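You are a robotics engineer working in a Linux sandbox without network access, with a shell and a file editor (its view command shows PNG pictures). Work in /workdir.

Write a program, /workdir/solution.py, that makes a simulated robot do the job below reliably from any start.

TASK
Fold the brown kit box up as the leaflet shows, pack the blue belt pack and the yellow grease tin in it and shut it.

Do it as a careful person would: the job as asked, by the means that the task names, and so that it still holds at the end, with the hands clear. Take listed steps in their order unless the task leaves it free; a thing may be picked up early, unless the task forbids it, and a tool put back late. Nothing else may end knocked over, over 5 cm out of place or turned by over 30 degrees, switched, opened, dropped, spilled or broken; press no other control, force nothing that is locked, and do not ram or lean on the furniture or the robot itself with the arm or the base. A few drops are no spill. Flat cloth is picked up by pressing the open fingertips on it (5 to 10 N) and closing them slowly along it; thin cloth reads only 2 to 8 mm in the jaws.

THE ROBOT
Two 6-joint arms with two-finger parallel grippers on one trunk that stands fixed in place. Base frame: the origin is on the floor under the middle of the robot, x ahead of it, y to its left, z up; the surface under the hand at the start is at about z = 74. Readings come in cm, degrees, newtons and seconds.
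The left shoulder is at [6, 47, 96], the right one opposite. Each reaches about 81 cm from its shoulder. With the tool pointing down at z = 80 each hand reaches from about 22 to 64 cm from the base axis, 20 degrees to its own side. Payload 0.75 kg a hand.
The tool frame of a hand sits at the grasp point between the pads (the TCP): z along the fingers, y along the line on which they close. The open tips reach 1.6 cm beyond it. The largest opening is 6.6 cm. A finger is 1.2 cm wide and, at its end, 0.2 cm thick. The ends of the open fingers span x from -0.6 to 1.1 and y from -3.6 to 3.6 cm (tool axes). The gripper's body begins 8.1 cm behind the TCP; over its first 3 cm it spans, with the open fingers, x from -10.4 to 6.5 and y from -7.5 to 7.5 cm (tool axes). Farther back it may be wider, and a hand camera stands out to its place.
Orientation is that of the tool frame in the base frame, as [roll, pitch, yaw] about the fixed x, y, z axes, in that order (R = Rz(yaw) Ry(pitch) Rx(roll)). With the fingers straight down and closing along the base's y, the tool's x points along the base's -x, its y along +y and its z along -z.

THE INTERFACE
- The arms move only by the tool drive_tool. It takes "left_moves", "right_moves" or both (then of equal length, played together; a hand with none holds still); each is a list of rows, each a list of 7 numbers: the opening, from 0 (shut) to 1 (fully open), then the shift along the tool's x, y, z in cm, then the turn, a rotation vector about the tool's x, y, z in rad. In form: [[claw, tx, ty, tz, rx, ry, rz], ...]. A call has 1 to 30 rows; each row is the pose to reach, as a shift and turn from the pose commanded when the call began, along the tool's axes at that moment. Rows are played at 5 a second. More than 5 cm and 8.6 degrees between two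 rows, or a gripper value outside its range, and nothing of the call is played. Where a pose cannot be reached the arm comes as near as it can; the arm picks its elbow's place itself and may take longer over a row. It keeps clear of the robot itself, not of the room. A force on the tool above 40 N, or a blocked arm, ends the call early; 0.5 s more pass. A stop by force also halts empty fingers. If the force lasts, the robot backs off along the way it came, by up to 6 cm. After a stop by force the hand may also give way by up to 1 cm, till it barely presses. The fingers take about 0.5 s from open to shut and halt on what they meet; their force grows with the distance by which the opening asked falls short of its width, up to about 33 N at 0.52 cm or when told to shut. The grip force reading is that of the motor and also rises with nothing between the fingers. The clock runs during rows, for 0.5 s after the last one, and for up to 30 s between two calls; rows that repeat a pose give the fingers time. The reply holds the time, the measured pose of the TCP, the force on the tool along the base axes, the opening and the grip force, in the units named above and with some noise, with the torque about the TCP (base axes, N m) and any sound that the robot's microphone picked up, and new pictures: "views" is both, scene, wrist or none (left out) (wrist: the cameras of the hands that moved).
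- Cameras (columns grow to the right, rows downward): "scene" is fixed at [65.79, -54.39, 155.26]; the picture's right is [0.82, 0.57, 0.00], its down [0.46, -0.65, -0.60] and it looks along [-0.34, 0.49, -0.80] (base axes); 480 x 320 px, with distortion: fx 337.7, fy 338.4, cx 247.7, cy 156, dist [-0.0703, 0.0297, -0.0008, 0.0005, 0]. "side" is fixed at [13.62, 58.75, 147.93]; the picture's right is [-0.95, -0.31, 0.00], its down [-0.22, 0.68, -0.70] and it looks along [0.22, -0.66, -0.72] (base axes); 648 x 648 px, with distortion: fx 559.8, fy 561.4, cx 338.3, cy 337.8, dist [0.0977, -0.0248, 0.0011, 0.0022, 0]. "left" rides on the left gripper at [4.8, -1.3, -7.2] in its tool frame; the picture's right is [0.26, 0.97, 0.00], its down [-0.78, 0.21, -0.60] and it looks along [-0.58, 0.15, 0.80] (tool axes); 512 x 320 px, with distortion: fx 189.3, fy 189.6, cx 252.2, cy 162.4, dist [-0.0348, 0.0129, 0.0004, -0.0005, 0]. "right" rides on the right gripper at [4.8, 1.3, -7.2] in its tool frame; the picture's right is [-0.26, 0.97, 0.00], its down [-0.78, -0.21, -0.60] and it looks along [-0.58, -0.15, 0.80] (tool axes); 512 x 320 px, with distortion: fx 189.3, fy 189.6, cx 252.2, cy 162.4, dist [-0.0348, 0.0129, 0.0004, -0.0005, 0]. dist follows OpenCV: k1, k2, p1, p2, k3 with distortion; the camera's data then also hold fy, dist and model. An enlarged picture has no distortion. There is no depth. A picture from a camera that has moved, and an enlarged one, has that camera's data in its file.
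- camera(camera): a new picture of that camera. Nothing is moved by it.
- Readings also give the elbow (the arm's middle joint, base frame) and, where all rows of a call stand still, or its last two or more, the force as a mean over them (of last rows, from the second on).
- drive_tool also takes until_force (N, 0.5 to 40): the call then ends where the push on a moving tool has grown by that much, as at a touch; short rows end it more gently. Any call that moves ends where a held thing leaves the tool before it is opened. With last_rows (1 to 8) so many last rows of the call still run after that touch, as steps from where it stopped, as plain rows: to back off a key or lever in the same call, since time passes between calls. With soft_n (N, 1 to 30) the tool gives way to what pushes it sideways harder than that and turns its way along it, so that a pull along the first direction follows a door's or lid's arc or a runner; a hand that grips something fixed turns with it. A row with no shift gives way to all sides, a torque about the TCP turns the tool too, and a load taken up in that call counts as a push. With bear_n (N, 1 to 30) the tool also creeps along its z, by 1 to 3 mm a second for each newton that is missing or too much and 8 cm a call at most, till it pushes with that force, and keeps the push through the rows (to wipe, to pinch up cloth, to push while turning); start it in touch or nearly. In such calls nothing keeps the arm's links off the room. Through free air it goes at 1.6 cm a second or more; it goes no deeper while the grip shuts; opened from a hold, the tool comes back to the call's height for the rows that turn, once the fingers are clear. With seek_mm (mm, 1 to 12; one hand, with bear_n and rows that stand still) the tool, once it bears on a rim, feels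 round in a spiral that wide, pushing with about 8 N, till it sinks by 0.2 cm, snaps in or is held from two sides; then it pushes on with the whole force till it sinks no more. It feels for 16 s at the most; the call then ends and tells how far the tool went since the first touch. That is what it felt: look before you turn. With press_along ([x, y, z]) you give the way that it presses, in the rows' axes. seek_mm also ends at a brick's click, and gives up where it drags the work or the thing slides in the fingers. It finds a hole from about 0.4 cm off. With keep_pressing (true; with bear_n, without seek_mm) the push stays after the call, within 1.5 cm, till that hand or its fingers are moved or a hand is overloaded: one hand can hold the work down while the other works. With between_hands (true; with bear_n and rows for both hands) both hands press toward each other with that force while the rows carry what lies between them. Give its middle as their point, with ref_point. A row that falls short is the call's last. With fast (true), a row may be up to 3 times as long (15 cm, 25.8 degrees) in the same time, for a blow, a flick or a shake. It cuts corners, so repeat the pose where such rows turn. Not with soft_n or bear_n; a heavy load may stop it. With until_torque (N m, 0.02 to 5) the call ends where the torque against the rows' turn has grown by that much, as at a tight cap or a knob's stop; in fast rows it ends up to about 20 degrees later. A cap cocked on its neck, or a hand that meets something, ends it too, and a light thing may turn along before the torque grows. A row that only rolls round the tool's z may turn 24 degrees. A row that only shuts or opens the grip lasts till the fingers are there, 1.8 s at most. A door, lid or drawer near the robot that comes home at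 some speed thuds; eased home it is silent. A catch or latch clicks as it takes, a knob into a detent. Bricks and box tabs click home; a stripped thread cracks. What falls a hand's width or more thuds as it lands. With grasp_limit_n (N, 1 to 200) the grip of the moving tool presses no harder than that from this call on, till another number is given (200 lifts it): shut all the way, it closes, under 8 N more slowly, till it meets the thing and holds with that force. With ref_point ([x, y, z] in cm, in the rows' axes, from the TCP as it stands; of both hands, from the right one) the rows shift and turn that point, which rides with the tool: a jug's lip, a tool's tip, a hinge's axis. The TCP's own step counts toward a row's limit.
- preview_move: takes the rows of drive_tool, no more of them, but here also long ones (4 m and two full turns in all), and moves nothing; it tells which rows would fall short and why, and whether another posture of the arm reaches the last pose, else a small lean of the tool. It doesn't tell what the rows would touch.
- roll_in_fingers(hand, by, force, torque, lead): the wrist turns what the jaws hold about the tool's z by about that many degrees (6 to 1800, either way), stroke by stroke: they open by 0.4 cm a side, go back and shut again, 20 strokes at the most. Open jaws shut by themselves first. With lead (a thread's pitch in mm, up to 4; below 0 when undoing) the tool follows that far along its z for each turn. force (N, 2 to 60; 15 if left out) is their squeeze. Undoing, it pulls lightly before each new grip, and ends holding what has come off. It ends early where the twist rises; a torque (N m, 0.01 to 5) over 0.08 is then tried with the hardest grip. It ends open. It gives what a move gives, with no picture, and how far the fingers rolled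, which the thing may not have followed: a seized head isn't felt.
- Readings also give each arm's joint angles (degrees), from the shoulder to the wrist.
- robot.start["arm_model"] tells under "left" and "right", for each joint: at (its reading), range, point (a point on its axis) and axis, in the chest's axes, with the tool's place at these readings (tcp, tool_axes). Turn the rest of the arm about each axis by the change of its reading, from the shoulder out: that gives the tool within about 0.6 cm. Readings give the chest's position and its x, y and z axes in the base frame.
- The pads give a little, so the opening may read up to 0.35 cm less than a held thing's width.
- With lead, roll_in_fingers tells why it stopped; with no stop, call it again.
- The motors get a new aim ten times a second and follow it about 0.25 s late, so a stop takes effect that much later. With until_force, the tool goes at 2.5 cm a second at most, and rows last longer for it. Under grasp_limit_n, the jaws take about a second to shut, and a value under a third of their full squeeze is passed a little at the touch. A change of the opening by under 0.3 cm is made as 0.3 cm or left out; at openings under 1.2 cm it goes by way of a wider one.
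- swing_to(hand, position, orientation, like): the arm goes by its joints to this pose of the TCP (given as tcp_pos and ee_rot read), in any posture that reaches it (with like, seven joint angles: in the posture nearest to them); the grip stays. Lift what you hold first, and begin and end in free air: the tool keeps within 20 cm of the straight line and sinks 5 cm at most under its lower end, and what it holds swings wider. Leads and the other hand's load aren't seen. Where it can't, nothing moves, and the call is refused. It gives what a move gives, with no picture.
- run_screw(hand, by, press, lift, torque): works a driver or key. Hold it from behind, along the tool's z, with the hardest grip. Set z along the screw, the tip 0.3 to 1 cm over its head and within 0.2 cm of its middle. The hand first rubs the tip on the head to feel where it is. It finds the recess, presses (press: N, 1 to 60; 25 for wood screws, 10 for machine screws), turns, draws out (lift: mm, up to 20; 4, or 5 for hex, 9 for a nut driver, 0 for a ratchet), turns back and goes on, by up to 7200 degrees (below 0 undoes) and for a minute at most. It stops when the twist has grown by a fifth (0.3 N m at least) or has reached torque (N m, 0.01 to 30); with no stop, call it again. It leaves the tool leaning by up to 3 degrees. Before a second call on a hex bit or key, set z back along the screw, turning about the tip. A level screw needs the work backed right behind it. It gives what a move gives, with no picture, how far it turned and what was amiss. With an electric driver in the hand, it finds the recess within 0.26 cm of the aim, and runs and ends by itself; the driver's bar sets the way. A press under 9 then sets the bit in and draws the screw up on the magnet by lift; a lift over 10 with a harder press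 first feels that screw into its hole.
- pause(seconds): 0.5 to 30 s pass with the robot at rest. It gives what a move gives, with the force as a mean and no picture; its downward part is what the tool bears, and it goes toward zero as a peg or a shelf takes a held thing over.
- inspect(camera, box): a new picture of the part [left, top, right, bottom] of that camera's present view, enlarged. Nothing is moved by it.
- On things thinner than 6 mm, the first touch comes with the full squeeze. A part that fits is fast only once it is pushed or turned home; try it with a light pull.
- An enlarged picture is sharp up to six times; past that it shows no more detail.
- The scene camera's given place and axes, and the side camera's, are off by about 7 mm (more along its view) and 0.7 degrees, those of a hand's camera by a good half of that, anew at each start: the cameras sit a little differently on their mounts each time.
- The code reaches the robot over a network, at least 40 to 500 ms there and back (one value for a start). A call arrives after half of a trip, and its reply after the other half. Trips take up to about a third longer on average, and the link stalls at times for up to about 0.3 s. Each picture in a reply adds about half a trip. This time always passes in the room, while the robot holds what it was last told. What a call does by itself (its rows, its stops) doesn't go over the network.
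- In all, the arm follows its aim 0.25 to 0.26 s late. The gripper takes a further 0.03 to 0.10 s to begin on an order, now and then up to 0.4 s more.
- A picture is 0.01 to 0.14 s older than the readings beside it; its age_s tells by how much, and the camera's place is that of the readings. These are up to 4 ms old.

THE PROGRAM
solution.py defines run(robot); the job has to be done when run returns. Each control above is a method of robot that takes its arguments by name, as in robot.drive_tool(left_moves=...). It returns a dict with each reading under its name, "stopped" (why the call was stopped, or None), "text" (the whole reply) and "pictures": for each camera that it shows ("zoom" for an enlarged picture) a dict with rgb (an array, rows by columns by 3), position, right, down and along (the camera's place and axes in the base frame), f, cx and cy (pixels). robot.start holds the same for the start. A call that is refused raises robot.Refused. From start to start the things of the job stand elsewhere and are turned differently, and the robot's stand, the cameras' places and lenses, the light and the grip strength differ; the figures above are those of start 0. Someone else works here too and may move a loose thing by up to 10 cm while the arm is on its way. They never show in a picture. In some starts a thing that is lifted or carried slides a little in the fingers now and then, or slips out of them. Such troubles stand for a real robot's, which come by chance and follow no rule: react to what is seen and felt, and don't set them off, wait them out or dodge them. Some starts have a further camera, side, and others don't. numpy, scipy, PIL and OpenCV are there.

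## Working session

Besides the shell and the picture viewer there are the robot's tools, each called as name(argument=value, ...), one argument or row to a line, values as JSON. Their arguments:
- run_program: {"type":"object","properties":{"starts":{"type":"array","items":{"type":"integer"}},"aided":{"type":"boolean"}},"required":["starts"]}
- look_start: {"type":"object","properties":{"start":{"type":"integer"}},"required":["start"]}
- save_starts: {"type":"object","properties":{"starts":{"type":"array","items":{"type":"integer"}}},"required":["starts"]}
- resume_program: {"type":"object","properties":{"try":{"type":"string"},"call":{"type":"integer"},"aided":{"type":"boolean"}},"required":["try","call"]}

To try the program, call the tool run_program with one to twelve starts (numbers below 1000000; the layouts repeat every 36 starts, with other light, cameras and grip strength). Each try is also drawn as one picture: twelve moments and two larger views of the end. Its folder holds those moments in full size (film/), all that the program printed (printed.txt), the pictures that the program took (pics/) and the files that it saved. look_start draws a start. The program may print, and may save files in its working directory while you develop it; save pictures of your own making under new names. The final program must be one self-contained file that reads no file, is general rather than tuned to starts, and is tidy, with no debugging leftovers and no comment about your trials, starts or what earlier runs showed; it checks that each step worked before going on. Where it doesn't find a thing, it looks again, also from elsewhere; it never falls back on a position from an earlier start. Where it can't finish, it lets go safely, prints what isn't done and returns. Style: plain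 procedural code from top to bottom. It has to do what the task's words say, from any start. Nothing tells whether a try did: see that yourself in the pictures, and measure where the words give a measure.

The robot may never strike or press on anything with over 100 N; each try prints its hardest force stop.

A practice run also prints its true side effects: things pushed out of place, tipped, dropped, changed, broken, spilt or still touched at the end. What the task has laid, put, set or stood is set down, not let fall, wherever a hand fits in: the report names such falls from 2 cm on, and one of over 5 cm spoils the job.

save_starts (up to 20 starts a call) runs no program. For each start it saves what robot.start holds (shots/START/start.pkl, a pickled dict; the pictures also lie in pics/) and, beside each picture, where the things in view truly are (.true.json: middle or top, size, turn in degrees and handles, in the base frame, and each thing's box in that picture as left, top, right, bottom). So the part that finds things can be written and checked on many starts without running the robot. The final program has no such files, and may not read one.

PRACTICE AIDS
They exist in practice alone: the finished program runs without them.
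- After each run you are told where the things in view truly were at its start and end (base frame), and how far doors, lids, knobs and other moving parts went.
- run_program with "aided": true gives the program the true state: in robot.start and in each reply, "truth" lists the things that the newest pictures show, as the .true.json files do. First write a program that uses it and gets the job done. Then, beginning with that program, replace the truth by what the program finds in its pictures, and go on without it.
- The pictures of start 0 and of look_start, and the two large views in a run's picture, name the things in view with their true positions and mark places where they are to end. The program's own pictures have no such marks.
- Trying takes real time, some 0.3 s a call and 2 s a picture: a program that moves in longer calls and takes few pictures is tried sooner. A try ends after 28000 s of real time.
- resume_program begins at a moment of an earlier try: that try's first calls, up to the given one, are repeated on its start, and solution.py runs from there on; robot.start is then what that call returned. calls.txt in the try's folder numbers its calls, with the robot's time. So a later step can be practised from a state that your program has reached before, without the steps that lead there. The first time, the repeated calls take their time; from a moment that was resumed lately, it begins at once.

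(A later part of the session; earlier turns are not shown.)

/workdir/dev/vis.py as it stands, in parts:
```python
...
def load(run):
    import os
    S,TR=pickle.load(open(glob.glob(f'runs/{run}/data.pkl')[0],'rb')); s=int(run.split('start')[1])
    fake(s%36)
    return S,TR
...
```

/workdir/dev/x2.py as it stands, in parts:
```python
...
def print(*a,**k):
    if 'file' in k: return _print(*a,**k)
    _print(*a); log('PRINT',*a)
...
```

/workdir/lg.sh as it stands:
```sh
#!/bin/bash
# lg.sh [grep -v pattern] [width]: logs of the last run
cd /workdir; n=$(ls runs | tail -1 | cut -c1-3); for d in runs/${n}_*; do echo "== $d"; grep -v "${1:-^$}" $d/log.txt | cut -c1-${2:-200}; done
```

```bash
cd /workdir && ./lg.sh '^   *[p]' 190
```

```text
== runs/058_start25
  107 leaflet [64.31  0.12 74.  ] edge [1.   0.03 0.  ] 20.6 [array([ 41.18, -22.87, 166.75]), array([ 43.76, -32.47,  10.26])]
  107 PLAN s+ left 2.3 [15.3   0.    0.79] [-0.08 -0.72 -0.69] 1 hold [-6.   -2.    0.49] [ 0.22  0.13 -0.97] cpu 12
  140   prise 52
  156 DONE s+ | true RS=83 RF=-12 RB=-12 | mine RS=85 RF=-12 RB=-10 | [39.53  1.03  7.44] ([39.0, 0.5], 7.0, 0)
  156 SLIDE [39.53  1.03  7.44] -> [ 42.   4. -12.]
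  207 drag [ 42.   4. -12.] got [41.86  3.89 -9.45] ([41.4, 3.3], -10.0, 0) [array([ 3., 25.]), array([ -6. , -10.3])]
  207 PLAN s- left 2.0 [-15.3   -3.     0.48] [ 0.12 -0.21 -0.97] -1 hold [ 6.   -5.5   0.41] [ 0.    0.68 -0.73] cpu 34
  234   prise 67
  250 DONE s- | true LS=90 RS=83 LF=-39 RF=-12 LB=-39 RB=-12 | mine LS=90 RS=85 LF=-38 RF=-11 LB=-40 RB=-12 | [42.14  4.15 -8.93] ([41.6, 3.5], -9.0, 0)
  250 PLAN e-+ left 0.7 [-11.55  10.9    6.4 ] [ 0. -0. -1.] 0 hold [ 6.   -5.5   0.41] [ 0.    0.68 -0.73] cpu 37
  284 DONE e-+ | true LS=85 RS=83 LF=-39 RF=-12 LB=83 RB=-12 | mine LS=91 RS=85 LF=-38 RF=-11 LB=83 RB=-12 | [42.12  4.35 -8.1 ] ([41.6, 3.7], -9.0, 0)
  284 PLAN e++ left 1.5 [ 9.84 11.73  6.4 ] [-0. -0. -1.] 0 hold [ 6.   -5.5   0.41] [ 0.    0.68 -0.73] cpu 38
  314 DONE e++ | true LS=85 RS=74 LF=-39 RF=-12 LB=83 RB=80 | mine LS=91 RS=77 LF=-38 RF=-11 LB=83 RB=83 | [42.36  4.62 -8.77] ([41.9, 4.0], -9.0, 0)
  314 PLAN e-- right 1.8 [-11.45 -10.98   6.4 ] [ 0.  0. -1.] 0 hold [0.  5.5 0.5] [ 0.   -0.26 -0.97] cpu 39
  359 DONE e-- | true LS=84 RS=74 LF=84 RF=-12 LB=83 RB=80 | mine LS=85 RS=76 LF=83 RF=-10 LB=83 RB=84 | [42.22  4.42 -8.78] ([41.8, 3.9], -9.0, 0)
  359 SLIDE [42.22  4.42 -8.78] -> [ 33.   4. -24.]
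  397 drag [ 33.   4. -24.] got [ 33.43   3.56 -22.47] ([33.0, 3.1], -23.0, 0) [array([ 6., 25.]), array([  0. , -10.3])]
  397 PLAN e+- right 1.4 [  9.84 -11.73   6.4 ] [-0.  0. -1.] 0 hold [0.   5.5  0.47] [ 0.   -0.26 -0.97] cpu 46
  442 DONE e+- | true LS=84 RS=81 LF=84 RF=74 LB=82 RB=79 | mine LS=84 RS=83 LF=83 RF=83 LB=83 RB=85 | [ 34.42   3.37 -17.4 ] ([33.8, 2.9], -18.0, 0)
  442 PLAN top right -0.1 [  0.   -19.65   0.35] [ 0.    0.12 -0.99] -1 hold [0.   5.5  0.47] [ 0.   -0.26 -0.97] cpu 47
  457   prise 72
  473 DONE top | true LS=84 RS=76 LF=84 RF=74 LB=82 RB=79 FW=39 WT=7 IW=36 | mine LS=83 RS=79 LF=83 RF=83 LB=83 RB=85 FW=40 WT=20 IW=21 | [ 34.48   3.33 -16.93] ([34.0, 3.0], -17.0, 0)
  473 PLAN front right 1.4 [  0.   -14.77   7.08] [-0.21  0.4  -0.89] 1 hold [0.   5.5  0.47] [ 0.   -0.26 -0.97] cpu 49
  492 FAILED front | true LS=80 RS=76 LF=84 RF=76 LB=82 RB=79 FW=50 WT=8 IW=38 | mine LS=83 RS=91 LF=82 RF=85 LB=83 RB=85 FW=47 WT=29 IW=30 | [ 34.28   2.93 -16.78] ([34.0, 3.0], -17.0, 0)
  492 PLAN front right 1.8 [  0.   -12.87   8.45] [-0.41  0.37 -0.83] 1 hold [0.   5.5  0.47] [ 0.   -0.26 -0.97] cpu 50
  510 FAILED front | true LS=79 RS=78 LF=84 RF=78 LB=82 RB=79 FW=52 WT=8 IW=38 | mine LS=79 RS=89 LF=82 RF=77 LB=83 RB=85 FW=41 WT=107 IW=80 | [ 34.55   3.22 -16.96] ([34.1, 2.9], -17.0, 0)
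  510 PLAN front right 2.2 [ 0.   -8.22  3.03] [-0.21  0.4  -0.89] 1 hold [0.   5.5  0.47] [ 0.   -0.26 -0.97] cpu 52
  535 PRINT Trying again, since a hand was out of reach, approached as far as the arm can: row 3 (row 3: the arm would meet the robot's body; short by 0.9 cm and 1.0 degrees)
  544 SLIDE [ 39.48   4.03 -19.4 ] -> [ 39.   0. -12.]
  582   read_box failed 38 right None share 0.60 86 None
  588   read_box failed 39 left None share 0.09 8 None
  599   read_box failed 40 right None share 0.60 36 None
  604   read_box failed 41 right None share 0.42 67 None
  608 drag [ 39.   0. -12.] got [ 42.09  16.65 -36.18] ([41.5, 15.9], -37.0, 0) [array([ 3., 25.]), array([-6., -2.])]
  608 SLIDE [ 42.09  16.65 -36.18] -> [33. 12.  0.]
  608 SLIDE [ 42.09  16.65 -36.18] -> [33. 12.  0.]
  608 PRINT Trying again, since there is no room to work on the front
  637 SLIDE [ 41.69  16.14 -36.76] -> [33. 12. 12.]
  682   read_box failed 44 right None share 0.54 128 None
  685   read_box failed 45 right None share 0.62 147 None
  698   read_box failed 46 right None share 0.47 89 None
  702   read_box failed 47 left None share 0.32 71 None
  707   read_box failed 48 right None share 0.68 158 None
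  718   read_box failed 49 right None share 0.60 145 None
  722   read_box failed 50 left None share 0.32 71 None
  728   read_box failed 51 right None share 0.68 163 None
  731   read_box failed 52 left None share 0.36 60 None
  738 PRINT Trying again, since the box can't be made out
  743   read_box failed 53 right front share 0.56 97 [42. 90. 90. 17.]
  748 SLIDE [35.64 14.33 -8.26] -> [33. -4. 60.]
  786 drag [34.16  4.05 30.03] got [34.23  5.85 21.21] ([33.8, 5.3], 21.0, 0) [array([ 6., 25.]), array([ 0. , -5.5])]
  818 drag [33. -4. 60.] got [33.52 -2.69 44.19] ([33.1, -3.1], 44.0, 0) [array([ 6. , 16.5]), array([-6., -2.])]
  852 drag [33. -4. 60.] got [35.34 -4.4  46.19] ([34.8, -4.7], 45.0, 0) [array([ 6. , 16.5]), array([-6., -2.])]
  889 drag [33. -4. 60.] got [35.35 -4.87 45.71] ([34.8, -5.2], 45.0, 0) [array([ 6. , 16.5]), array([-6., -2.])]
  926 drag [33. -4. 60.] got [35.45 -4.96 45.71] ([34.9, -5.3], 45.0, 0) [array([ 6. , 16.5]), array([-6., -2.])]
  963 drag [33. -4. 60.] got [35.67 -5.1  46.25] ([35.1, -5.4], 45.0, 0) [array([ 6. , 16.5]), array([-6., -2.])]
  963 SLIDE [35.67 -5.1  46.25] -> [33. -4. 60.]
 1005 drag [33. -4. 60.] got [36.1  -5.1  47.54] ([35.4, -5.4], 47.0, 0) [array([ 6. , 16.5]), array([-6., -2.])]
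 1042 drag [33. -4. 60.] got [36.26 -5.1  48.27] ([35.6, -5.4], 48.0, 0) [array([ 6. , 16.5]), array([-6., -2.])]
 1079 drag [33. -4. 60.] got [36.4  -5.11 48.98] ([35.8, -5.5], 48.0, 0) [array([ 6. , 16.5]), array([-6., -2.])]
 1116 drag [33. -4. 60.] got [36.57 -5.05 50.47] ([36.0, -5.4], 50.0, 0) [array([ 6. , 16.5]), array([-6., -2.])]
 1153 drag [33. -4. 60.] got [36.71 -4.89 51.9 ] ([36.1, -5.2], 51.0, 0) [array([ 6. , 16.5]), array([-6., -2.])]
 1190 drag [33. -4. 60.] got [36.77 -4.74 53.37] ([36.2, -5.1], 53.0, 0) [array([ 6. , 16.5]), array([-6., -2.])]
 1190 PLAN front right 3.5 [  0.   -17.05   3.46] [ 0.41  0.37 -0.83] -1 hold [0.  5.5 0.5] [ 0.   -0.26 -0.97] cpu 138
 1249   read_box failed 68 left front share 0.95 123 [ 6.   30.   30.    4.09]
 1253   read_box failed 69 right front share 0.14 20 [84.   50.   50.   18.63]
 1268 FAILED front | true LS=87 RS=75 LF=80 RF=72 LB=82 RB=78 FW=14 WT=-3 IW=26 | mine LS=85 RS=77 LF=82 RF=72 LB=77 RB=85 FW=15 WT=5 IW=15 | [36.66 -4.71 52.48] ([36.2, -5.3], 52.0, 0)
 1268 SLIDE [36.66 -4.71 52.48] -> [33. -4. 60.]
 1300 drag [33. -4. 60.] got [36.74 -4.78 53.92] ([36.3, -5.3], 54.0, 0) [array([ 6. , 16.5]), array([-6., -2.])]
 1336 drag [33. -4. 60.] got [36.74 -4.52 56.17] ([36.3, -5.0], 56.0, 0) [array([ 6. , 16.5]), array([-6., -2.])]
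 1373 drag [33. -4. 60.] got [36.7  -4.36 57.53] ([36.2, -4.8], 57.0, 0) [array([ 6. , 16.5]), array([-6., -2.])]
 1409 drag [33. -4. 60.] got [36.75 -4.34 57.82] ([36.2, -4.7], 57.0, 0) [array([ 6. , 16.5]), array([-6., -2.])]
 1445 drag [33. -4. 60.] got [36.7  -4.38 57.69] ([36.2, -4.8], 57.0, 0) [array([ 6. , 16.5]), array([-6., -2.])]
 1482 drag [33. -4. 60.] got [36.66 -4.51 57.44] ([36.2, -5.0], 57.0, 0) [array([ 6. , 16.5]), array([-6., -2.])]
 1482 PLAN front right 3.1 [  0.   -17.05   3.28] [ 0.21  0.4  -0.89] -1 hold [6.   2.   0.49] [-0.22 -0.13 -0.97] cpu 155
 1554   read_box failed 78 right front share 0.57 112 [60.   55.   55.    5.89]
 1564 FAILED front | true LS=86 RS=67 LF=80 RF=72 LB=81 RB=78 FW=14 WT=-3 IW=27 LW=1 | mine LS=85 RS=75 LF=81 RF=71 LB=80 RB=85 FW=10 WT=-3 IW=29 | [37.18 -4.49 57.32] ([36.7, -5.1], 57.0, 0
 1564 SLIDE [37.18 -4.49 57.32] -> [33.  8. 48.]
 1598 drag [33.  8. 48.] got [34.87  6.26 54.44] ([34.5, 5.7], 54.0, 0) [array([ 6. , 19.5]), array([-3. , -5.5])]
 1626 drag [33.  8. 48.] got [33.79  7.84 51.1 ] ([33.4, 7.2], 51.0, 0) [array([ 6. , 16.5]), array([-3. , -5.5])]
 1626 PLAN front right 2.5 [  0.   -17.15   3.09] [ 0.41  0.37 -0.83] 1 hold [6.   2.   0.49] [-0.22 -0.13 -0.97] cpu 165
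 1681 FAILED front | true LS=86 RS=67 LF=80 RF=72 LB=81 RB=78 FW=14 WT=-2 IW=36 LW=1 | mine LS=85 RS=68 LF=81 RF=72 LB=80 RB=78 FW=12 WT=15 IW=18 | [33.85  7.58 52.47] ([33.6, 7.0], 52.0, 0)
 1681 PRINT Stopped, since the front won't fold. Not done: locking the front wall, raising the lid's wings and flap, packing, shutting the lid.
 1690 END LS=86 RS=67 LF=80 RF=72 LB=81 RB=78 FW=14 WT=-2 IW=36 [([40.1, -23.9, 75.0], -8.0, 0), ([42.7, -32.7, 75.0], 32.0, 0)]
== runs/058_start3
  126 leaflet [63.55  8.69 74.  ] edge [ 1.   -0.02  0.  ] 15.3 [array([ 40.19, -28.19, 118.58]), array([ 59.14, -22.87, 110.09])]
  126 PLAN s+ left 1.6 [15.3  3.   0.6] [-0.11 -0.41 -0.91] 1 hold [-6.    2.    0.71] [ 0.68 -0.07 -0.73] cpu 13
  161   prise 54
  180 DONE s+ | true RS=85 RB=-13 | mine RS=87 RF=-20 RB=-14 | [38.87  2.29 23.04] ([39.1, 1.9], 23.0, 0)
  180 PLAN s- right 2.1 [-15.3    0.     0.48] [ 0.12  0.21 -0.97] 1 hold [3.   5.5  0.61] [-0.38 -0.33 -0.87] cpu 15
  216   prise 58
  233 DONE s- | true LS=92 RS=85 LF=-41 RF=-13 LB=-41 RB=-13 | mine LS=93 RS=84 LF=-40 RF=-11 LB=-41 RB=-14 | [39.19  1.84 23.34] ([39.3, 1.8], 23.0, 0)
  233 PLAN e-- right 1.0 [-11.58 -10.88   6.4 ] [ 0.  0. -1.] 0 hold [3.   5.5  0.61] [-0.38 -0.33 -0.87] cpu 17
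  271 DONE e-- | true LS=86 RS=85 LF=86 RF=-13 LB=-41 RB=-12 | mine LS=87 RS=83 LF=83 RF=-10 LB=-41 RB=-14 | [39.17  1.38 22.64] ([39.3, 1.4], 23.0, 0)
  271 PLAN e++ left 1.4 [10.   11.69  6.4 ] [-0. -0. -1.] 0 hold [-3.   -2.    0.65] [ 0.49 -0.07 -0.87] cpu 19
  322 DONE e++ | true LS=86 RS=80 LF=86 RF=-12 LB=-41 RB=74 | mine LS=87 RS=80 LF=83 RF=-12 LB=-41 RB=83 | [39.77  1.66 18.82] ([39.9, 1.4], 19.0, 0)
  322 PLAN e-+ left 1.6 [-11.61  10.85   6.4 ] [ 0. -0. -1.] 0 hold [ 0.   -5.5   0.39] [ 0.    0.5  -0.87] cpu 20
  376 DONE e-+ | true LS=89 RS=80 LF=86 RF=-12 LB=85 RB=74 | mine LS=89 RS=82 LF=83 RF=-13 LB=83 RB=83 | [39.85  1.93 19.44] ([40.0, 1.6], 19.0, 0)
  376 SLIDE [39.85  1.93 19.44] -> [ 36.   0. -12.]
  415 drag [ 36.   0. -12.] got [ 36.82  -0.21 -10.22] ([36.9, -0.5], -10.0, 0) [array([ 6., 25.]), array([ -6. , -10.3])]
  415 PLAN e+- right 1.6 [  9.94 -11.71   6.4 ] [-0.  0. -1.] 0 hold [-6.    2.    0.37] [ 0.   -0.26 -0.97] cpu 29
  466 DONE e+- | true LS=88 RS=78 LF=86 RF=85 LB=85 RB=74 | mine LS=85 RS=79 LF=83 RF=83 LB=83 RB=83 | [36.85 -0.42 -9.53] ([37.1, -0.6], -10.0, 0)
  466 PLAN top right 0.3 [  0.   -19.65   0.35] [ 0.    0.12 -0.99] -1 hold [0.   5.5  0.47] [ 0.   -0.26 -0.97] cpu 30
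  506   prise 78
  520 FAILED top | true LS=88 RS=78 LF=86 RF=85 LB=85 RB=74 | mine LS=89 RS=80 LF=83 RF=83 LB=96 RB=83 | [36.95 -0.68 -9.73] ([37.1, -0.7], -10.0, 0)
  520 PLAN top right -0.2 [  0.   -19.65   0.35] [ 0.    0.12 -0.99] 1 hold [0.   5.5  0.47] [ 0.   -0.26 -0.97] cpu 32
  542   prise 73
  559 DONE top | true LS=88 RS=78 LF=86 RF=85 LB=85 RB=74 FW=39 WT=6 IW=35 | mine LS=91 RS=78 LF=83 RF=83 LB=96 RB=83 FW=30 WT=30 IW=30 | [37.06 -0.52 -9.48] ([37.2, -0.8], -10.0, 0)
  559 PLAN front right 1.8 [  0.   -15.     6.47] [-0.21  0.4  -0.89] 1 hold [0.   5.5  0.49] [-0.14 -0.67 -0.73] cpu 34
  599 FAILED front | true LS=87 RS=83 LF=86 RF=85 LB=84 RB=74 FW=49 WT=6 IW=46 | mine LS=88 RS=90 LF=83 RF=83 LB=96 RB=83 FW=41 WT=99 IW=85 | [37.06 -1.01 -9.76] ([37.3, -0.9], -10.0, 0)
  599 PLAN front right 1.7 [ 0.   -8.21  3.14] [-0.21  0.4  -0.89] 1 hold [0.   5.5  0.49] [-0.14 -0.67 -0.73] cpu 36
  638 FAILED front | true LS=92 RS=83 LF=87 RF=85 LB=84 RB=74 FW=14 WT=4 IW=29 | mine LS=85 RS=90 LF=83 RF=83 LB=97 RB=83 FW=12 WT=9 IW=24 | [ 37.07  -0.5  -10.22] ([37.4, -1.1], -10.0, 0)
  638 SLIDE [ 37.07  -0.5  -10.22] -> [ 36.  -4. -24.]
  674 drag [ 36.  -4. -24.] got [ 36.43  -4.27 -23.  ] ([36.6, -4.5], -23.0, 0) [array([-6., 25.]), array([ 0. , -5.5])]
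  674 PLAN front right 2.6 [  0.   -17.11   3.33] [-0.41  0.37 -0.83] 1 hold [0.   5.5  0.48] [ 0.14 -0.48 -0.87] cpu 43
  729 FAILED front | true LS=91 RS=83 LF=86 RF=85 LB=84 RB=73 FW=14 WT=8 IW=86 | mine LS=83 RS=80 LF=83 RF=75 LB=97 RB=83 FW=35 WT=69 IW=20 | [ 36.56  -5.55 -21.54] ([36.8, -4.8], -23.0, 0)
  729 SLIDE [ 36.56  -5.55 -21.54] -> [30. -8. 72.]
  778 drag [33.33 -6.75 24.47] got [32.82 -6.97  7.42] ([32.9, -6.4], 7.0, 0) [array([ 3., 25.]), array([-3., -2.])]
  814 drag [30.79 -7.71 53.96] got [32.06 -6.1  24.94] ([32.3, -5.8], 25.0, 0) [array([ 6. , 16.5]), array([ 0. , -5.5])]
  856 drag [30.03 -7.97 71.27] got [32.53 -5.39 31.12] ([32.4, -4.8], 31.0, 0) [array([6., 2.]), array([  0. , -10.3])]
  894 drag [30. -8. 72.] got [32.19 -5.16 33.49] ([32.2, -4.9], 33.0, 0) [array([6., 2.]), array([  0. , -10.3])]
  934 drag [30. -8. 72.] got [31.72 -5.11 36.83] ([31.8, -4.9], 36.0, 0) [array([6., 2.]), array([  0. , -10.3])]
  970   read_box failed 48 right None share 0.24 35 None
  977 drag [30. -8. 72.] got [31.42 -5.35 38.29] ([31.5, -5.1], 38.0, 0) [array([6., 2.]), array([  0. , -10.3])]
  977 PLAN front right 3.9 [  4.   -14.89   6.85] [ 0.    0.41 -0.91] 1 hold [0.   5.5  0.49] [ 0.22 -0.13 -0.97] cpu 67
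 1027 PRINT Trying again, since a hand was out of reach, approached as far as the arm can: row 9 (row 9: the arm would meet the other arm; short by 0.5 cm and 0.0 degrees)
 1034 SLIDE [33.12 -7.6  35.54] -> [30. -8. 72.]
 1084   read_box failed 52 right None share 0.60 131 None
 1090   read_box failed 53 right None share 0.17 27 None
 1106   read_box failed 54 right None share 0.60 125 None
 1114 drag [30. -8. 72.] got [31.82 -6.09 37.87] ([31.6, -5.8], 37.0, 0) [array([6., 2.]), array([-6., -2.])]
 1146   read_box failed 56 right None share 0.33 50 None
 1152   read_box failed 57 right None share 0.41 59 None
 1166   read_box failed 58 right None share 0.35 56 None
 1177   read_box failed 59 right None share 0.39 51 None
 1183 drag [30. -8. 72.] got [31.34 -7.04 37.31] ([31.7, -6.2], 37.0, 0) [array([6., 2.]), array([-6., -2.])]
 1211 drag [30. -8. 72.] got [33.62 -6.07 36.84] ([32.1, -6.6], 37.0, 0) [array([6. , 5.5]), array([-6., -2.])]
 1244 drag [30. -8. 72.] got [33.19 -7.   35.71] ([31.9, -7.3], 36.0, 0) [array([6. , 5.5]), array([-6., -2.])]
 1280   read_box failed 63 right None share 0.23 37 None
 1287   read_box failed 64 right None share 0.28 38 None
 1300   read_box failed 65 right None share 0.12 19 None
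 1306   read_box failed 66 right None share 0.58 115 None
 1312   read_box failed 67 right None share 0.09 14 None
 1324   read_box failed 68 right None share 0.10 17 None
 1330   read_box failed 69 right None share 0.62 140 None
 1336   read_box failed 70 right None share 0.39 58 None
 1346   read_box failed 71 left None share 0.08 12 None
 1362 PRINT Trying again, since the box can't be made out
 1367 SLIDE [33.18 -9.24 35.14] -> [30.  8. 84.]
 1412   read_box failed 73 right None share 0.55 74 None
 1419 drag [30.95  2.85 69.4 ] got [31.68  2.17 50.19] ([30.7, 2.8], 51.0, 0) [array([6., 2.]), array([-6., -2.])]
 1454 drag [30.  8. 84.] got [31.71  6.99 59.31] ([30.4, 7.3], 59.0, 0) [array([6. , 5.5]), array([-6., -2.])]
< truncated lines 154-169 >
...97 30.93] ([30.6, -8.6], 30.0, 0) [array([ 6., -2.]), array([-6. ,  5.5])]
 1737 drag [30. -8. 72.] got [30.93 -7.42 34.55] ([31.7, -7.7], 34.0, 0) [array([6., 2.]), array([-6. , -5.5])]
 1771   read_box failed 91 right None share 0.11 23 None
 1776 drag [30. -8. 72.] got [32.88 -7.12 37.78] ([32.8, -7.4], 37.0, 0) [array([6., 2.]), array([-6. , -5.5])]
 1809 drag [30. -8. 72.] got [33.49 -8.27 37.62] ([33.0, -7.5], 37.0, 0) [array([6., 2.]), array([-6. , -5.5])]
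 1829 PRINT Trying again, since a hand was stopped in row 15 (right hand): the force on the tool passed its limit at 47 N (the readings are from after the stop); the commanded pose is now th
 1833 SLIDE [34.63 -9.74 38.29] -> [30. -8. 72.]
 1861 drag [30. -8. 72.] got [33.23 -7.72 37.64] ([33.2, -7.4], 38.0, 0) [array([6., 2.]), array([-6. , -5.5])]
 1881 drag [30. -8. 72.] got [33.25 -7.83 37.89] ([33.2, -7.4], 38.0, 0) [array([6., 2.]), array([-6. , -5.5])]
 1900 drag [30. -8. 72.] got [33.46 -7.6  38.62] ([33.4, -7.2], 39.0, 0) [array([6., 2.]), array([-6. , -5.5])]
 1919 drag [30. -8. 72.] got [33.49 -7.61 38.45] ([33.4, -7.2], 39.0, 0) [array([6., 2.]), array([-6. , -5.5])]
 1937 drag [30. -8. 72.] got [33.49 -7.63 38.49] ([33.4, -7.2], 39.0, 0) [array([6., 2.]), array([-6. , -5.5])]
 1955 drag [30. -8. 72.] got [33.72 -7.35 39.36] ([33.6, -6.9], 39.0, 0) [array([6., 2.]), array([-6. , -5.5])]
 1955 SLIDE [33.72 -7.35 39.36] -> [36. -4. 60.]
 1993 drag [36. -4. 60.] got [35.88 -4.43 49.92] ([35.8, -4.1], 50.0, 0) [array([ 6. , 16.5]), array([-3. , -5.5])]
 2024 drag [36. -4. 60.] got [36.52 -3.44 55.  ] ([36.5, -3.2], 55.0, 0) [array([ 6. , 19.5]), array([-3. , -5.5])]
 2057 drag [36. -4. 60.] got [36.54 -3.84 55.2 ] ([36.4, -3.7], 55.0, 0) [array([ 6. , 19.5]), array([-3. , -5.5])]
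 2090 drag [36. -4. 60.] got [36.47 -3.92 55.36] ([36.4, -3.7], 55.0, 0) [array([ 6. , 19.5]), array([-3. , -5.5])]
 2124 drag [36. -4. 60.] got [36.51 -3.79 55.79] ([36.5, -3.6], 56.0, 0) [array([ 6. , 19.5]), array([-3. , -5.5])]
 2124 PLAN front right 2.4 [  0.   -14.89   7.08] [ 0.41  0.37 -0.83] -1 hold [0.   5.5  0.64] [ 0.14 -0.48 -0.87] cpu 170
 2183   read_box failed 107 right front share 0.76 138 [30.   45.   45.    3.53]
 2194 FAILED front | true LS=88 RS=72 LF=84 RF=84 LB=83 RB=59 FW=19 WT=11 IW=93 | mine LS=106 RS=81 LF=65 RF=176 LB=182 RB=82 FW=9 WT=94 IW=18 | [36.82 -3.84 56.37] ([36.6, -3.6], 56.0, 0)
 2194 PRINT Stopped, since the front won't fold. Not done: locking the front wall, raising the lid's wings and flap, packing, shutting the lid.
 2204 END LS=88 RS=72 LF=84 RF=84 LB=83 RB=59 FW=19 WT=11 IW=93 [([39.9, -28.1, 75.0], -62.0, 0), ([59.2, -22.9, 75.0], 170.0, 0)]
== runs/058_start32
  116 leaflet [58.35 -1.36 74.  ] edge [1.   0.01 0.  ] 17.3 [array([ 35.26, -37.25, 111.22]), array([ 40.3 , -22.57,   8.09])]
  116 PLAN s+ left 1.8 [15.3  0.   0.6] [-0.11 -0.41 -0.91] 1 hold [-6.   -2.    0.41] [ 0.    0.68 -0.73] cpu 12
  147   prise 54
  164 DONE s+ | true RS=84 RF=-12 | mine RS=85 RF=-20 RB=-20 | [35.05  1.29 14.98] ([34.7, 1.6], 16.0, 0)
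  164 SLIDE [35.05  1.29 14.98] -> [ 42.   4. -12.]
  224 drag [ 42.   4. -12.] got [ 41.5    3.46 -11.32] ([41.2, 3.8], -11.0, 0) [array([ 6., 25.]), array([ -6. , -10.3])]
  224 PLAN s- left 1.9 [-15.3    0.     0.35] [ 0.12 -0.   -0.99] -1 hold [ 6.   -2.    0.41] [ 0.    0.68 -0.73] cpu 40
  253   prise 73
  270 DONE s- | true LS=91 RS=84 LF=-40 RF=-12 LB=-40 RB=-12 | mine LS=92 RS=86 LF=-39 RF=-12 LB=-41 RB=-12 | [ 41.7    3.49 -11.08] ([41.4, 3.9], -10.0, 0)
  270 PLAN e-+ left 1.0 [-11.59  10.87   6.4 ] [ 0. -0. -1.] 0 hold [-6.   -5.5   0.56] [-0.28  0.62 -0.73] cpu 43
  321 DONE e-+ | true LS=88 RS=83 LF=-40 RF=-12 LB=86 RB=-12 | mine LS=87 RS=85 LF=-39 RF=-12 LB=83 RB=-11 | [ 41.88   3.78 -11.73] ([41.5, 4.1], -11.0, 0)
  321 PLAN e-- right 1.6 [-11.5  -10.94   6.4 ] [ 0.  0. -1.] 0 hold [3.   5.5  0.48] [ 0.14 -0.48 -0.87] cpu 44
  368 DONE e-- | true LS=86 RS=83 LF=85 RF=-12 LB=86 RB=-12 | mine LS=97 RS=86 LF=83 RF=-11 LB=83 RB=-11 | [ 41.91   3.73 -12.19] ([41.6, 4.0], -11.0, 0)
  368 PLAN e+- right 1.5 [  9.8  -11.74   6.4 ] [-0.  0. -1.] 0 hold [3.   5.5  0.48] [ 0.14 -0.48 -0.87] cpu 46
  398   read_box failed 31 right None share 0.42 85 None
  403 DONE e+- | true LS=86 RS=79 LF=85 RF=82 LB=86 RB=-12 | mine LS=101 RS=82 LF=83 RF=83 LB=83 RB=-11 | [ 42.1    3.59 -11.32] ([41.8, 3.8], -10.0, 0)
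  403 SLIDE [ 42.1    3.59 -11.32] -> [33.  4. 12.]
  445 drag [33.  4. 12.] got [34.71  3.76  4.28] ([34.4, 4.1], 5.0, 0) [array([ 0., 25.]), array([ -6. , -10.3])]
  472 drag [33.  4. 12.] got [33.27  3.51  9.12] ([33.0, 3.8], 10.0, 0) [array([ 6. , 19.5]), array([ -6. , -10.3])]
  472 PLAN e++ left 1.2 [ 9.79 11.74  6.4 ] [-0. -0. -1.] 0 hold [ 0.   -5.5   0.41] [ 0.    0.68 -0.73] cpu 55
  517 DONE e++ | true LS=86 RS=82 LF=84 RF=82 LB=85 RB=84 | mine LS=83 RS=84 LF=83 RF=81 LB=83 RB=83 | [33.37  3.6   8.73] ([33.1, 3.9], 10.0, 0)
  517 PLAN top right 0.6 [  0.   -19.65   0.35] [ 0.    0.12 -0.99] -1 hold [0.  5.5 0.5] [-0.22 -0.13 -0.97] cpu 57
  554   prise 71
  571 DONE top | true LS=85 RS=80 LF=85 RF=82 LB=85 RB=84 FW=36 WT=41 IW=5 | mine LS=85 RS=83 LF=83 RF=80 LB=83 RB=83 FW=35 WT=25 IW=25 | [33.35  3.75  8.64] ([33.1, 3.9], 10.0, 0)
  571 SLIDE [33.35  3.75  8.64] -> [ 36.   0. -12.]
  609 drag [ 36.   0. -12.] got [36.74 -0.09 -7.66] ([36.6, 0.2], -7.0, 0) [array([ 6. , 22.5]), array([-3., -2.])]
  636 drag [ 36.   0. -12.] got [ 36.28  -0.16 -11.71] ([36.0, 0.1], -11.0, 0) [array([ 6., 25.]), array([ 0. , -5.5])]
  636 PLAN front right 1.8 [  0.   -14.95   6.76] [-0.21  0.4  -0.89] 1 hold [0.   5.5  0.48] [-0.14 -0.48 -0.87] cpu 67
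  687 FAILED front | true LS=90 RS=89 LF=90 RF=90 LB=85 RB=83 FW=90 WT=70 IW=108 | mine LS=86 RS=78 LF=83 RF=80 LB=82 RB=83 FW=72 WT=50 IW=50 | [ 36.68   0.39 -11.52] ([36.3, 0.2], -10.0, 0)
  687 PLAN front right 2.3 [ 0.   -6.42  8.41] [-0.21  0.4  -0.89] 1 hold [0.   5.5  0.48] [-0.14 -0.48 -0.87] cpu 70
  737 DONE front | true LS=90 RS=89 LF=90 RF=90 LB=85 RB=83 FW=90 WT=85 IW=94 | mine LS=90 RS=90 LF=90 RF=90 LB=82 RB=83 FW=90 WT=90 IW=90 | [ 36.79   0.11 -11.13] ([36.5, 0.3], -10.0, 0)
  737 SLIDE [ 36.79   0.11 -11.13] -> [45. -4. 72.]
  783 drag [41.24 -2.12 33.92] got [40.21 -1.59 19.36] ([40.0, -1.4], 21.0, 0) [array([ 6., 25.]), array([-3., -2.])]
  814 drag [44.33 -3.66 64.67] got [44.71 -3.82 47.7 ] ([44.5, -3.4], 49.0, 0) [array([ 6. , 22.5]), array([-6., -2.])]
  842 drag [45. -4. 72.] got [45.64 -4.3  62.27] ([45.4, -3.8], 63.0, 0) [array([ 6. , 22.5]), array([-3., -2.])]
  868 drag [45. -4. 72.] got [45.43 -4.2  66.99] ([45.2, -3.7], 68.0, 0) [array([ 6. , 22.5]), array([-3., -2.])]
  895 drag [45. -4. 72.] got [45.38 -4.09 68.46] ([45.2, -3.6], 69.0, 0) [array([ 6. , 22.5]), array([-3., -2.])]
  895 PLAN w+ left 0.9 [14.05 21.    0.35] [-0.12  0.   -0.99] 1 hold [-6.   19.5   0.43] [ 0.51  0.46 -0.73] cpu 92
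  921   prise 24
  932   prise 61
  948 DONE w+ | true LS=90 RS=89 LF=90 RF=90 LB=85 RB=83 FW=90 WT=85 IW=94 RW=94 | mine LS=90 RS=90 LF=90 RF=90 LB=82 RB=82 FW=90 WT=90 IW=90 RW=92 | [45.6  -4.04 68.35] ([45.2, -3.5], 69.0,
  948 SLIDE [45.6  -4.04 68.35] -> [48.  4. 84.]
  989 drag [48.  4. 84.] got [47.34  2.16 78.2 ] ([47.2, 2.7], 79.0, 0) [array([ 3., 25.]), array([-3.,  2.])]
 1019 drag [48.  4. 84.] got [47.9   2.99 81.35] ([47.6, 3.6], 82.0, 0) [array([0. , 5.5]), array([-6., 25.])]
 1019 PLAN w- right 2.2 [-14.05  21.     0.35] [ 0.12 -0.   -0.99] -1 hold [ 3.   16.5   0.64] [-0.45  0.21 -0.87] cpu 107
 1049   prise 53
 1055 PRINT Trying again, since a hand was stopped in row 19 (right hand): the force on the tool passed its limit at 42 N (the readings are from after the stop); the commanded pose is now th
 1063 PLAN w- right 1.7 [-14.05  21.     0.49] [ 0.24  0.21 -0.95] 1 hold [ 3.   16.5   0.64] [-0.45  0.21 -0.87] cpu 109
 1084 FAILED w- | true LS=90 RS=89 LF=90 RF=90 LB=85 RB=83 FW=90 WT=85 IW=95 LW=26 RW=94 | mine LS=90 RS=90 LF=90 RF=90 LB=82 RB=82 FW=90 WT=90 IW=90 LW=27 RW=94 | [48.81  3.96 76.04] ([48.6
 1084 PLAN w- right 2.0 [-14.05  21.     0.49] [ 0.24  0.21 -0.95] -1 hold [ 3.   16.5   0.64] [-0.45  0.21 -0.87] cpu 111
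 1109 FAILED w- | true LS=90 RS=89 LF=90 RF=90 LB=85 RB=83 FW=90 WT=85 IW=95 LW=32 RW=93 | mine LS=90 RS=90 LF=90 RF=90 LB=82 RB=82 FW=90 WT=90 IW=90 LW=33 RW=94 | [48.26  6.33 62.6 ] ([48.1
 1109 SLIDE [48.26  6.33 62.6 ] -> [48.  4. 84.]
 1132 PRINT Trying again, since the left arm was held up on its way
 1136 PRINT Trying again, since the left arm was held up on its way
 1139 PRINT Trying again, since the left arm was held up on its way
 1141 PRINT Trying again, since the left arm was held up on its way
 1143 PRINT Trying again, since the left arm was held up on its way
 1146 PRINT Trying again, since the left arm was held up on its way
 1146 PRINT Stopped, since the wing won't fold. Not done: raising the lid's wings and flap, packing, shutting the lid.
 1152 END LS=90 RS=89 LF=90 RF=90 LB=85 RB=83 FW=90 WT=85 IW=95 LW=32 RW=93 [([35.4, -36.8, 75.0], 112.0, 0), ([40.2, -22.2, 75.0], 121.0, 0)]
== runs/058_start9
  124 leaflet [47.67 38.7  74.  ] edge [0.7  0.72 0.  ] 11.8 [array([ 52.04, -17.76,  48.8 ]), array([ 59.19,  -8.64, 153.68])]
  124 PLAN s+ left 1.4 [15.3   3.    0.35] [-0.12  0.   -0.99] 1 hold [-6.    2.    0.62] [ 0.49 -0.07 -0.87] cpu 12
  157   prise 55
  175 DONE s+ | true RS=92 RB=-41 | mine RS=94 RF=-40 RB=-42 | [35.49 12.58 48.19] ([36.0, 12.5], 47.0, 0)
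  175 SLIDE [35.49 12.58 48.19] -> [39.  4. 24.]
  238 drag [39.  4. 24.] got [39.07  4.16 25.77] ([39.6, 4.0], 25.0, 0) [array([ 6. , 19.5]), array([ -6. , -10.3])]
  238 PLAN s- right 2.1 [-15.3    0.     0.48] [ 0.12  0.21 -0.97] 1 hold [3.   5.5  0.61] [-0.38 -0.33 -0.87] cpu 45
  270   prise 57
  288 DONE s- | true LS=92 RS=91 LF=-40 RF=-41 LB=-40 RB=-41 | mine LS=92 RS=93 LF=-39 RF=-40 LB=-41 RB=-42 | [39.32  4.07 25.83] ([39.9, 3.9], 25.0, 0)
  288 PLAN e-- right 1.1 [-11.48 -10.96   6.4 ] [ 0.  0. -1.] 0 hold [3.   5.5  0.61] [-0.38 -0.33 -0.87] cpu 48
  328 DONE e-- | true LS=85 RS=91 LF=87 RF=-41 LB=-40 RB=-41 | mine LS=93 RS=95 LF=83 RF=-41 LB=-41 RB=-42 | [39.3   4.06 25.61] ([39.9, 3.8], 25.0, 0)
  328 PLAN e++ left 1.6 [11.67 10.79  6.4 ] [-0. -0. -1.] 0 hold [ 3.   -5.5   0.65] [ 0.27  0.42 -0.87] cpu 50
  381 DONE e++ | true LS=85 RS=86 LF=87 RF=-41 LB=-40 RB=85 | mine LS=85 RS=88 LF=82 RF=-41 LB=-40 RB=83 | [39.47  4.37 25.71] ([39.9, 4.2], 25.0, 0)
  381 PLAN e-+ left 2.2 [-11.57  10.88   6.4 ] [ 0. -0. -1.] 0 hold [ 3.   -5.5   0.65] [ 0.27  0.42 -0.87] cpu 51
  416 DONE e-+ | true LS=85 RS=86 LF=87 RF=-41 LB=87 RB=85 | mine LS=83 RS=88 LF=82 RF=-41 LB=83 RB=83 | [39.6   4.41 25.13] ([40.1, 4.3], 24.0, 0)
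  416 SLIDE [39.6   4.41 25.13] -> [ 33.   0. -24.]
  456 drag [ 33.79   0.53 -18.08] got [ 34.81   0.31 -12.62] ([35.0, 0.3], -14.0, 0) [array([ 6. , 22.5]), array([  0. , -10.3])]
  486 drag [ 33.   0. -24.] got [ 33.42  -0.37 -22.83] ([33.6, -0.4], -24.0, 0) [array([-3., 25.]), array([  6. , -10.3])]
  486 PLAN e+- right 1.2 [ 11.55 -10.9    6.4 ] [-0.  0. -1.] 0 hold [0.   5.5  0.63] [ 0.14 -0.67 -0.73] cpu 59
  533 DONE e+- | true LS=85 RS=86 LF=87 RF=87 LB=86 RB=85 | mine LS=84 RS=88 LF=83 RF=83 LB=83 RB=84 | [ 33.21  -0.48 -23.29] ([33.7, -0.7], -24.0, 0)
  533 SLIDE [ 33.21  -0.48 -23.29] -> [36.  4.  0.]
  569 drag [36.  4.  0.] got [36.34  3.69 -2.05] ([36.7, 3.6], -3.0, 0) [array([ 3., 25.]), array([  0. , -10.3])]
  569 PLAN top right 0.3 [  0.   -19.65   0.35] [ 0.    0.12 -0.99] -1 hold [0.   5.5  0.47] [ 0.   -0.26 -0.97] cpu 65
  607   prise 70
  625 DONE top | true LS=85 RS=86 LF=87 RF=87 LB=86 RB=84 FW=38 WT=11 IW=32 | mine LS=86 RS=93 LF=82 RF=84 LB=83 RB=84 FW=26 WT=30 IW=31 | [36.26  3.68 -1.71] ([36.9, 3.6], -2.0, 0)
  625 PLAN front right 2.3 [  0.   -15.32   6.05] [-0.21  0.4  -0.89] 1 hold [0.   5.5  0.47] [ 0.   -0.26 -0.97] cpu 67
  652 PRINT Trying again, since a hand was out of reach, approached as far as the arm can: row 4 (row 4: the arm would meet the robot's body; short by 0.7 cm and 1.0 degrees)
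  657 SLIDE [36.29  3.71 -1.57] -> [ 33.   0. -24.]
  696   read_box failed 39 right None share 0.63 156 None
  701 drag [ 33.   0. -24.] got [ 32.86  -3.55 -20.41] ([34.4, -0.8], -21.0, 0) [array([ 6., 25.]), array([-3., -2.])]
  718 PRINT Trying again, since the right arm was held up on its way
  722 SLIDE [ 29.78   3.48 -26.63] -> [ 36.   0. -12.]
  747 PRINT Trying again, since a hand was stopped in row 16 (right hand): the force on the tool passed its limit at 42 N (the readings are from after the stop); the commanded pose is now th
  750 SLIDE [ 31.11   5.99 -25.16] -> [ 33.   0. -24.]
  788 drag [ 33.   0. -24.] got [ 32.66   0.81 -24.23] ([33.2, 0.7], -25.0, 0) [array([-3., 25.]), array([ 6., -2.])]
  788 PLAN front right 2.3 [ 0.   -9.01  7.31] [-0.41  0.37 -0.83] 1 hold [0.   5.5  0.47] [ 0.   -0.26 -0.97] cpu 94
  821 FAILED front | true LS=90 RS=92 LF=87 RF=88 LB=86 RB=84 FW=41 WT=34 IW=71 | mine LS=86 RS=96 LF=84 RF=83 LB=83 RB=83 FW=35 WT=54 IW=55 | [ 32.81   1.12 -24.16] ([33.2, 0.7], -25.0, 0)
  821 PLAN front right 2.3 [  0.   -10.96   7.46] [-0.41  0.37 -0.83] 1 hold [0.   5.5  0.47] [ 0.   -0.26 -0.97] cpu 96
  871 FAILED front | true LS=92 RS=92 LF=90 RF=90 LB=86 RB=84 FW=89 WT=51 IW=109 BW=1 LID=2 | mine LS=88 RS=88 LF=83 RF=83 LB=83 RB=83 FW=85 WT=30 IW=30 | [ 33.19  -0.37 -26.8 ] ([33.4, -0.3
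  871 SLIDE [ 33.19  -0.37 -26.8 ] -> [ 36.   0. -24.]
  898 drag [ 36.   0. -24.] got [ 32.89  -0.07 -27.16] ([33.2, -0.5], -28.0, 0) [array([ 3., 25.]), array([-6., -2.])]
  917 drag [ 36.   0. -24.] got [ 32.88  -0.07 -27.1 ] ([33.2, -0.5], -28.0, 0) [array([ 3., 25.]), array([-6., -2.])]
  935 drag [ 36.   0. -24.] got [ 32.89  -0.09 -27.1 ] ([33.2, -0.5], -28.0, 0) [array([ 3., 25.]), array([-6., -2.])]
  954 drag [ 36.   0. -24.] got [ 32.89  -0.09 -27.11] ([33.2, -0.5], -28.0, 0) [array([ 3., 25.]), array([-6., -2.])]
  972 drag [ 36.   0. -24.] got [ 32.88  -0.1  -27.13] ([33.2, -0.5], -28.0, 0) [array([ 3., 25.]), array([-6., -2.])]
  990 drag [ 36.   0. -24.] got [ 32.9   -0.09 -27.1 ] ([33.2, -0.5], -28.0, 0) [array([ 3., 25.]), array([-6., -2.])]
  990 PLAN front right 3.1 [ 0.   -6.59  9.89] [-0.41  0.37 -0.83] 1 hold [-6.    2.    0.47] [ 0.   -0.26 -0.97] cpu 112
 1012 HOLD FAILED
 1012 SLIDE [ 32.88  -0.13 -27.12] -> [ 36.   0. -24.]
 1035 drag [ 36.   0. -24.] got [ 32.89  -0.07 -27.11] ([33.2, -0.5], -28.0, 0) [array([ 3., 25.]), array([-6., -2.])]
 1045 PRINT Trying again, since the left arm was held up on its way
 1051 SLIDE [ 32.84  -0.2  -27.07] -> [ 36.   0. -24.]
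 1070 PRINT Trying again, since the left arm was held up on its way
 1070 PRINT Stopped, since the front won't fold. Not done: locking the front wall, raising the lid's wings and flap, packing, shutting the lid.
 1073 END LS=92 RS=92 LF=88 RF=88 LB=85 RB=84 FW=52 WT=35 IW=73 [([51.9, -17.9, 75.0], 48.0, 0), ([59.2, -9.0, 75.0], 153.0, 0)]
```

```bash
cd /workdir && cat dev/t22.py | head -60; python3 -c "
import pickle,numpy as np
np.set_printoptions(precision=0,suppress=True,linewidth=200)
L=pickle.load(open('v/layouts.pkl','rb'))
print(type(L)); k=list(L)[0]; print(L[k] if isinstance(L,dict) else L[0])
"
```

```text
exec(open('dev/vis.py').read())
L=pickle.load(open('v/layouts.pkl','rb'))
MK={'side':panel_job,'ear':ear_job,'top':panel_job,'front':front_job,'wing':panel_job,'flap':panel_job,'lid':lid_job}
REST={'side':86,'ear':83,'top':51,'front':90,'wing':90,'flap':75,'lid':90}
PH=[[[('side',-1),('side',1)],[('ear',s,e) for e in(-1,1) for s in(-1,1)],['top'],['front']],[[('wing',-1),('wing',1),'flap']],[['lid']]]
def setup(s):
    fake(s); l=L[s]; now.box=vec(*l['box']); now.packed=[]
    x,y,yaw=l['leaflet']; now.leaflet=SimpleNamespace(foot=vec(x,y,TABLE),axes=rot_z(yaw)@turn((np.radians(63),0,0)),doubt=.6)
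    now.things=[SimpleNamespace(name=n,size=SIZES[n],pose=vec(*p)) for n,p in zip(SIZES,l['things'])]
    A=rot_z(yaw+np.pi/2); R,t=box_axes(); ly=np.vstack([card_points()@R.T+t]+[vec(*q.pose[:2],TABLE) for q in now.things])@A
    now.edge=SimpleNamespace(axes=A,distance=min(A[:,0]@now.leaflet.foot-42,ly[:,0].min()-3),low=ly.min(0),high=ly.max(0))
setup(25); st=dict(now.angles); J={}
for ph in PH:
    for g in ph:
        now.angles=dict(st)
        for n in g: J[n]=MK[kind(n)](n,dict(st))
        for n in g: st[n]=REST[kind(n)]
        if 'front' in g: st.update(top=90,inner=90)
f=lambda p:'(%.0f,%.0f,%.0f)'%(p[0],p[1],np.degrees(p[2]))
sh=lambda n:n if isinstance(n,str) else n[0][0]+''.join('+-'[k<0] for k in n[1:])
if __name__=='__main__':
  for s in map(int,sys.argv[1:]):
    setup(s); out=[str(s),f(now.box)]; t0=time.time()
    for ph in PH:
        for gi,g in enumerate(ph):
            todo=list(g); lim=EASY
            while todo:
                plan=min((choose(J[n],now.box,now.things,lim) for n in todo),key=lambda p:p.cost)
                if plan.hand is None:
                    jobs=[J[n] for n in todo+sum(ph[gi+1:],[])]
                    b=best_pose(jobs,now.things)
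                    if b.pose is None:
                        b=best_pose(jobs,[]); out.append('PARK'); now.things=[]
                        if b.pose is None: out.append('FAIL '+sh(todo.pop(0))); continue
                    far=length((b.pose-now.box)*SPAN); ok=drag_holds(now.box+(b.pose-now.box)*min(1,18/max(far,1e-3))) is not None
                    now.box=b.pose; out.append('->'+f(b.pose)+('' if ok else '!')); lim=6; continue
                n=plan.job.name; todo.remove(n); now.angles[n]=REST[kind(n)]; lim=EASY
                if n=='front': now.angles.update(top=90,inner=90)
                out.append('%s:%.1f'%(sh(n),plan.cost))
    print(*out,'%.0fs'%(time.time()-t0),flush=True)
<class 'dict'>
{'box': array([44.,  8.,  3.]), 'leaflet': array([62.,  6., -1.]), 'things': [array([ 38., -35.,  -1.]), array([ 24., -14.,  -1.])]}
```

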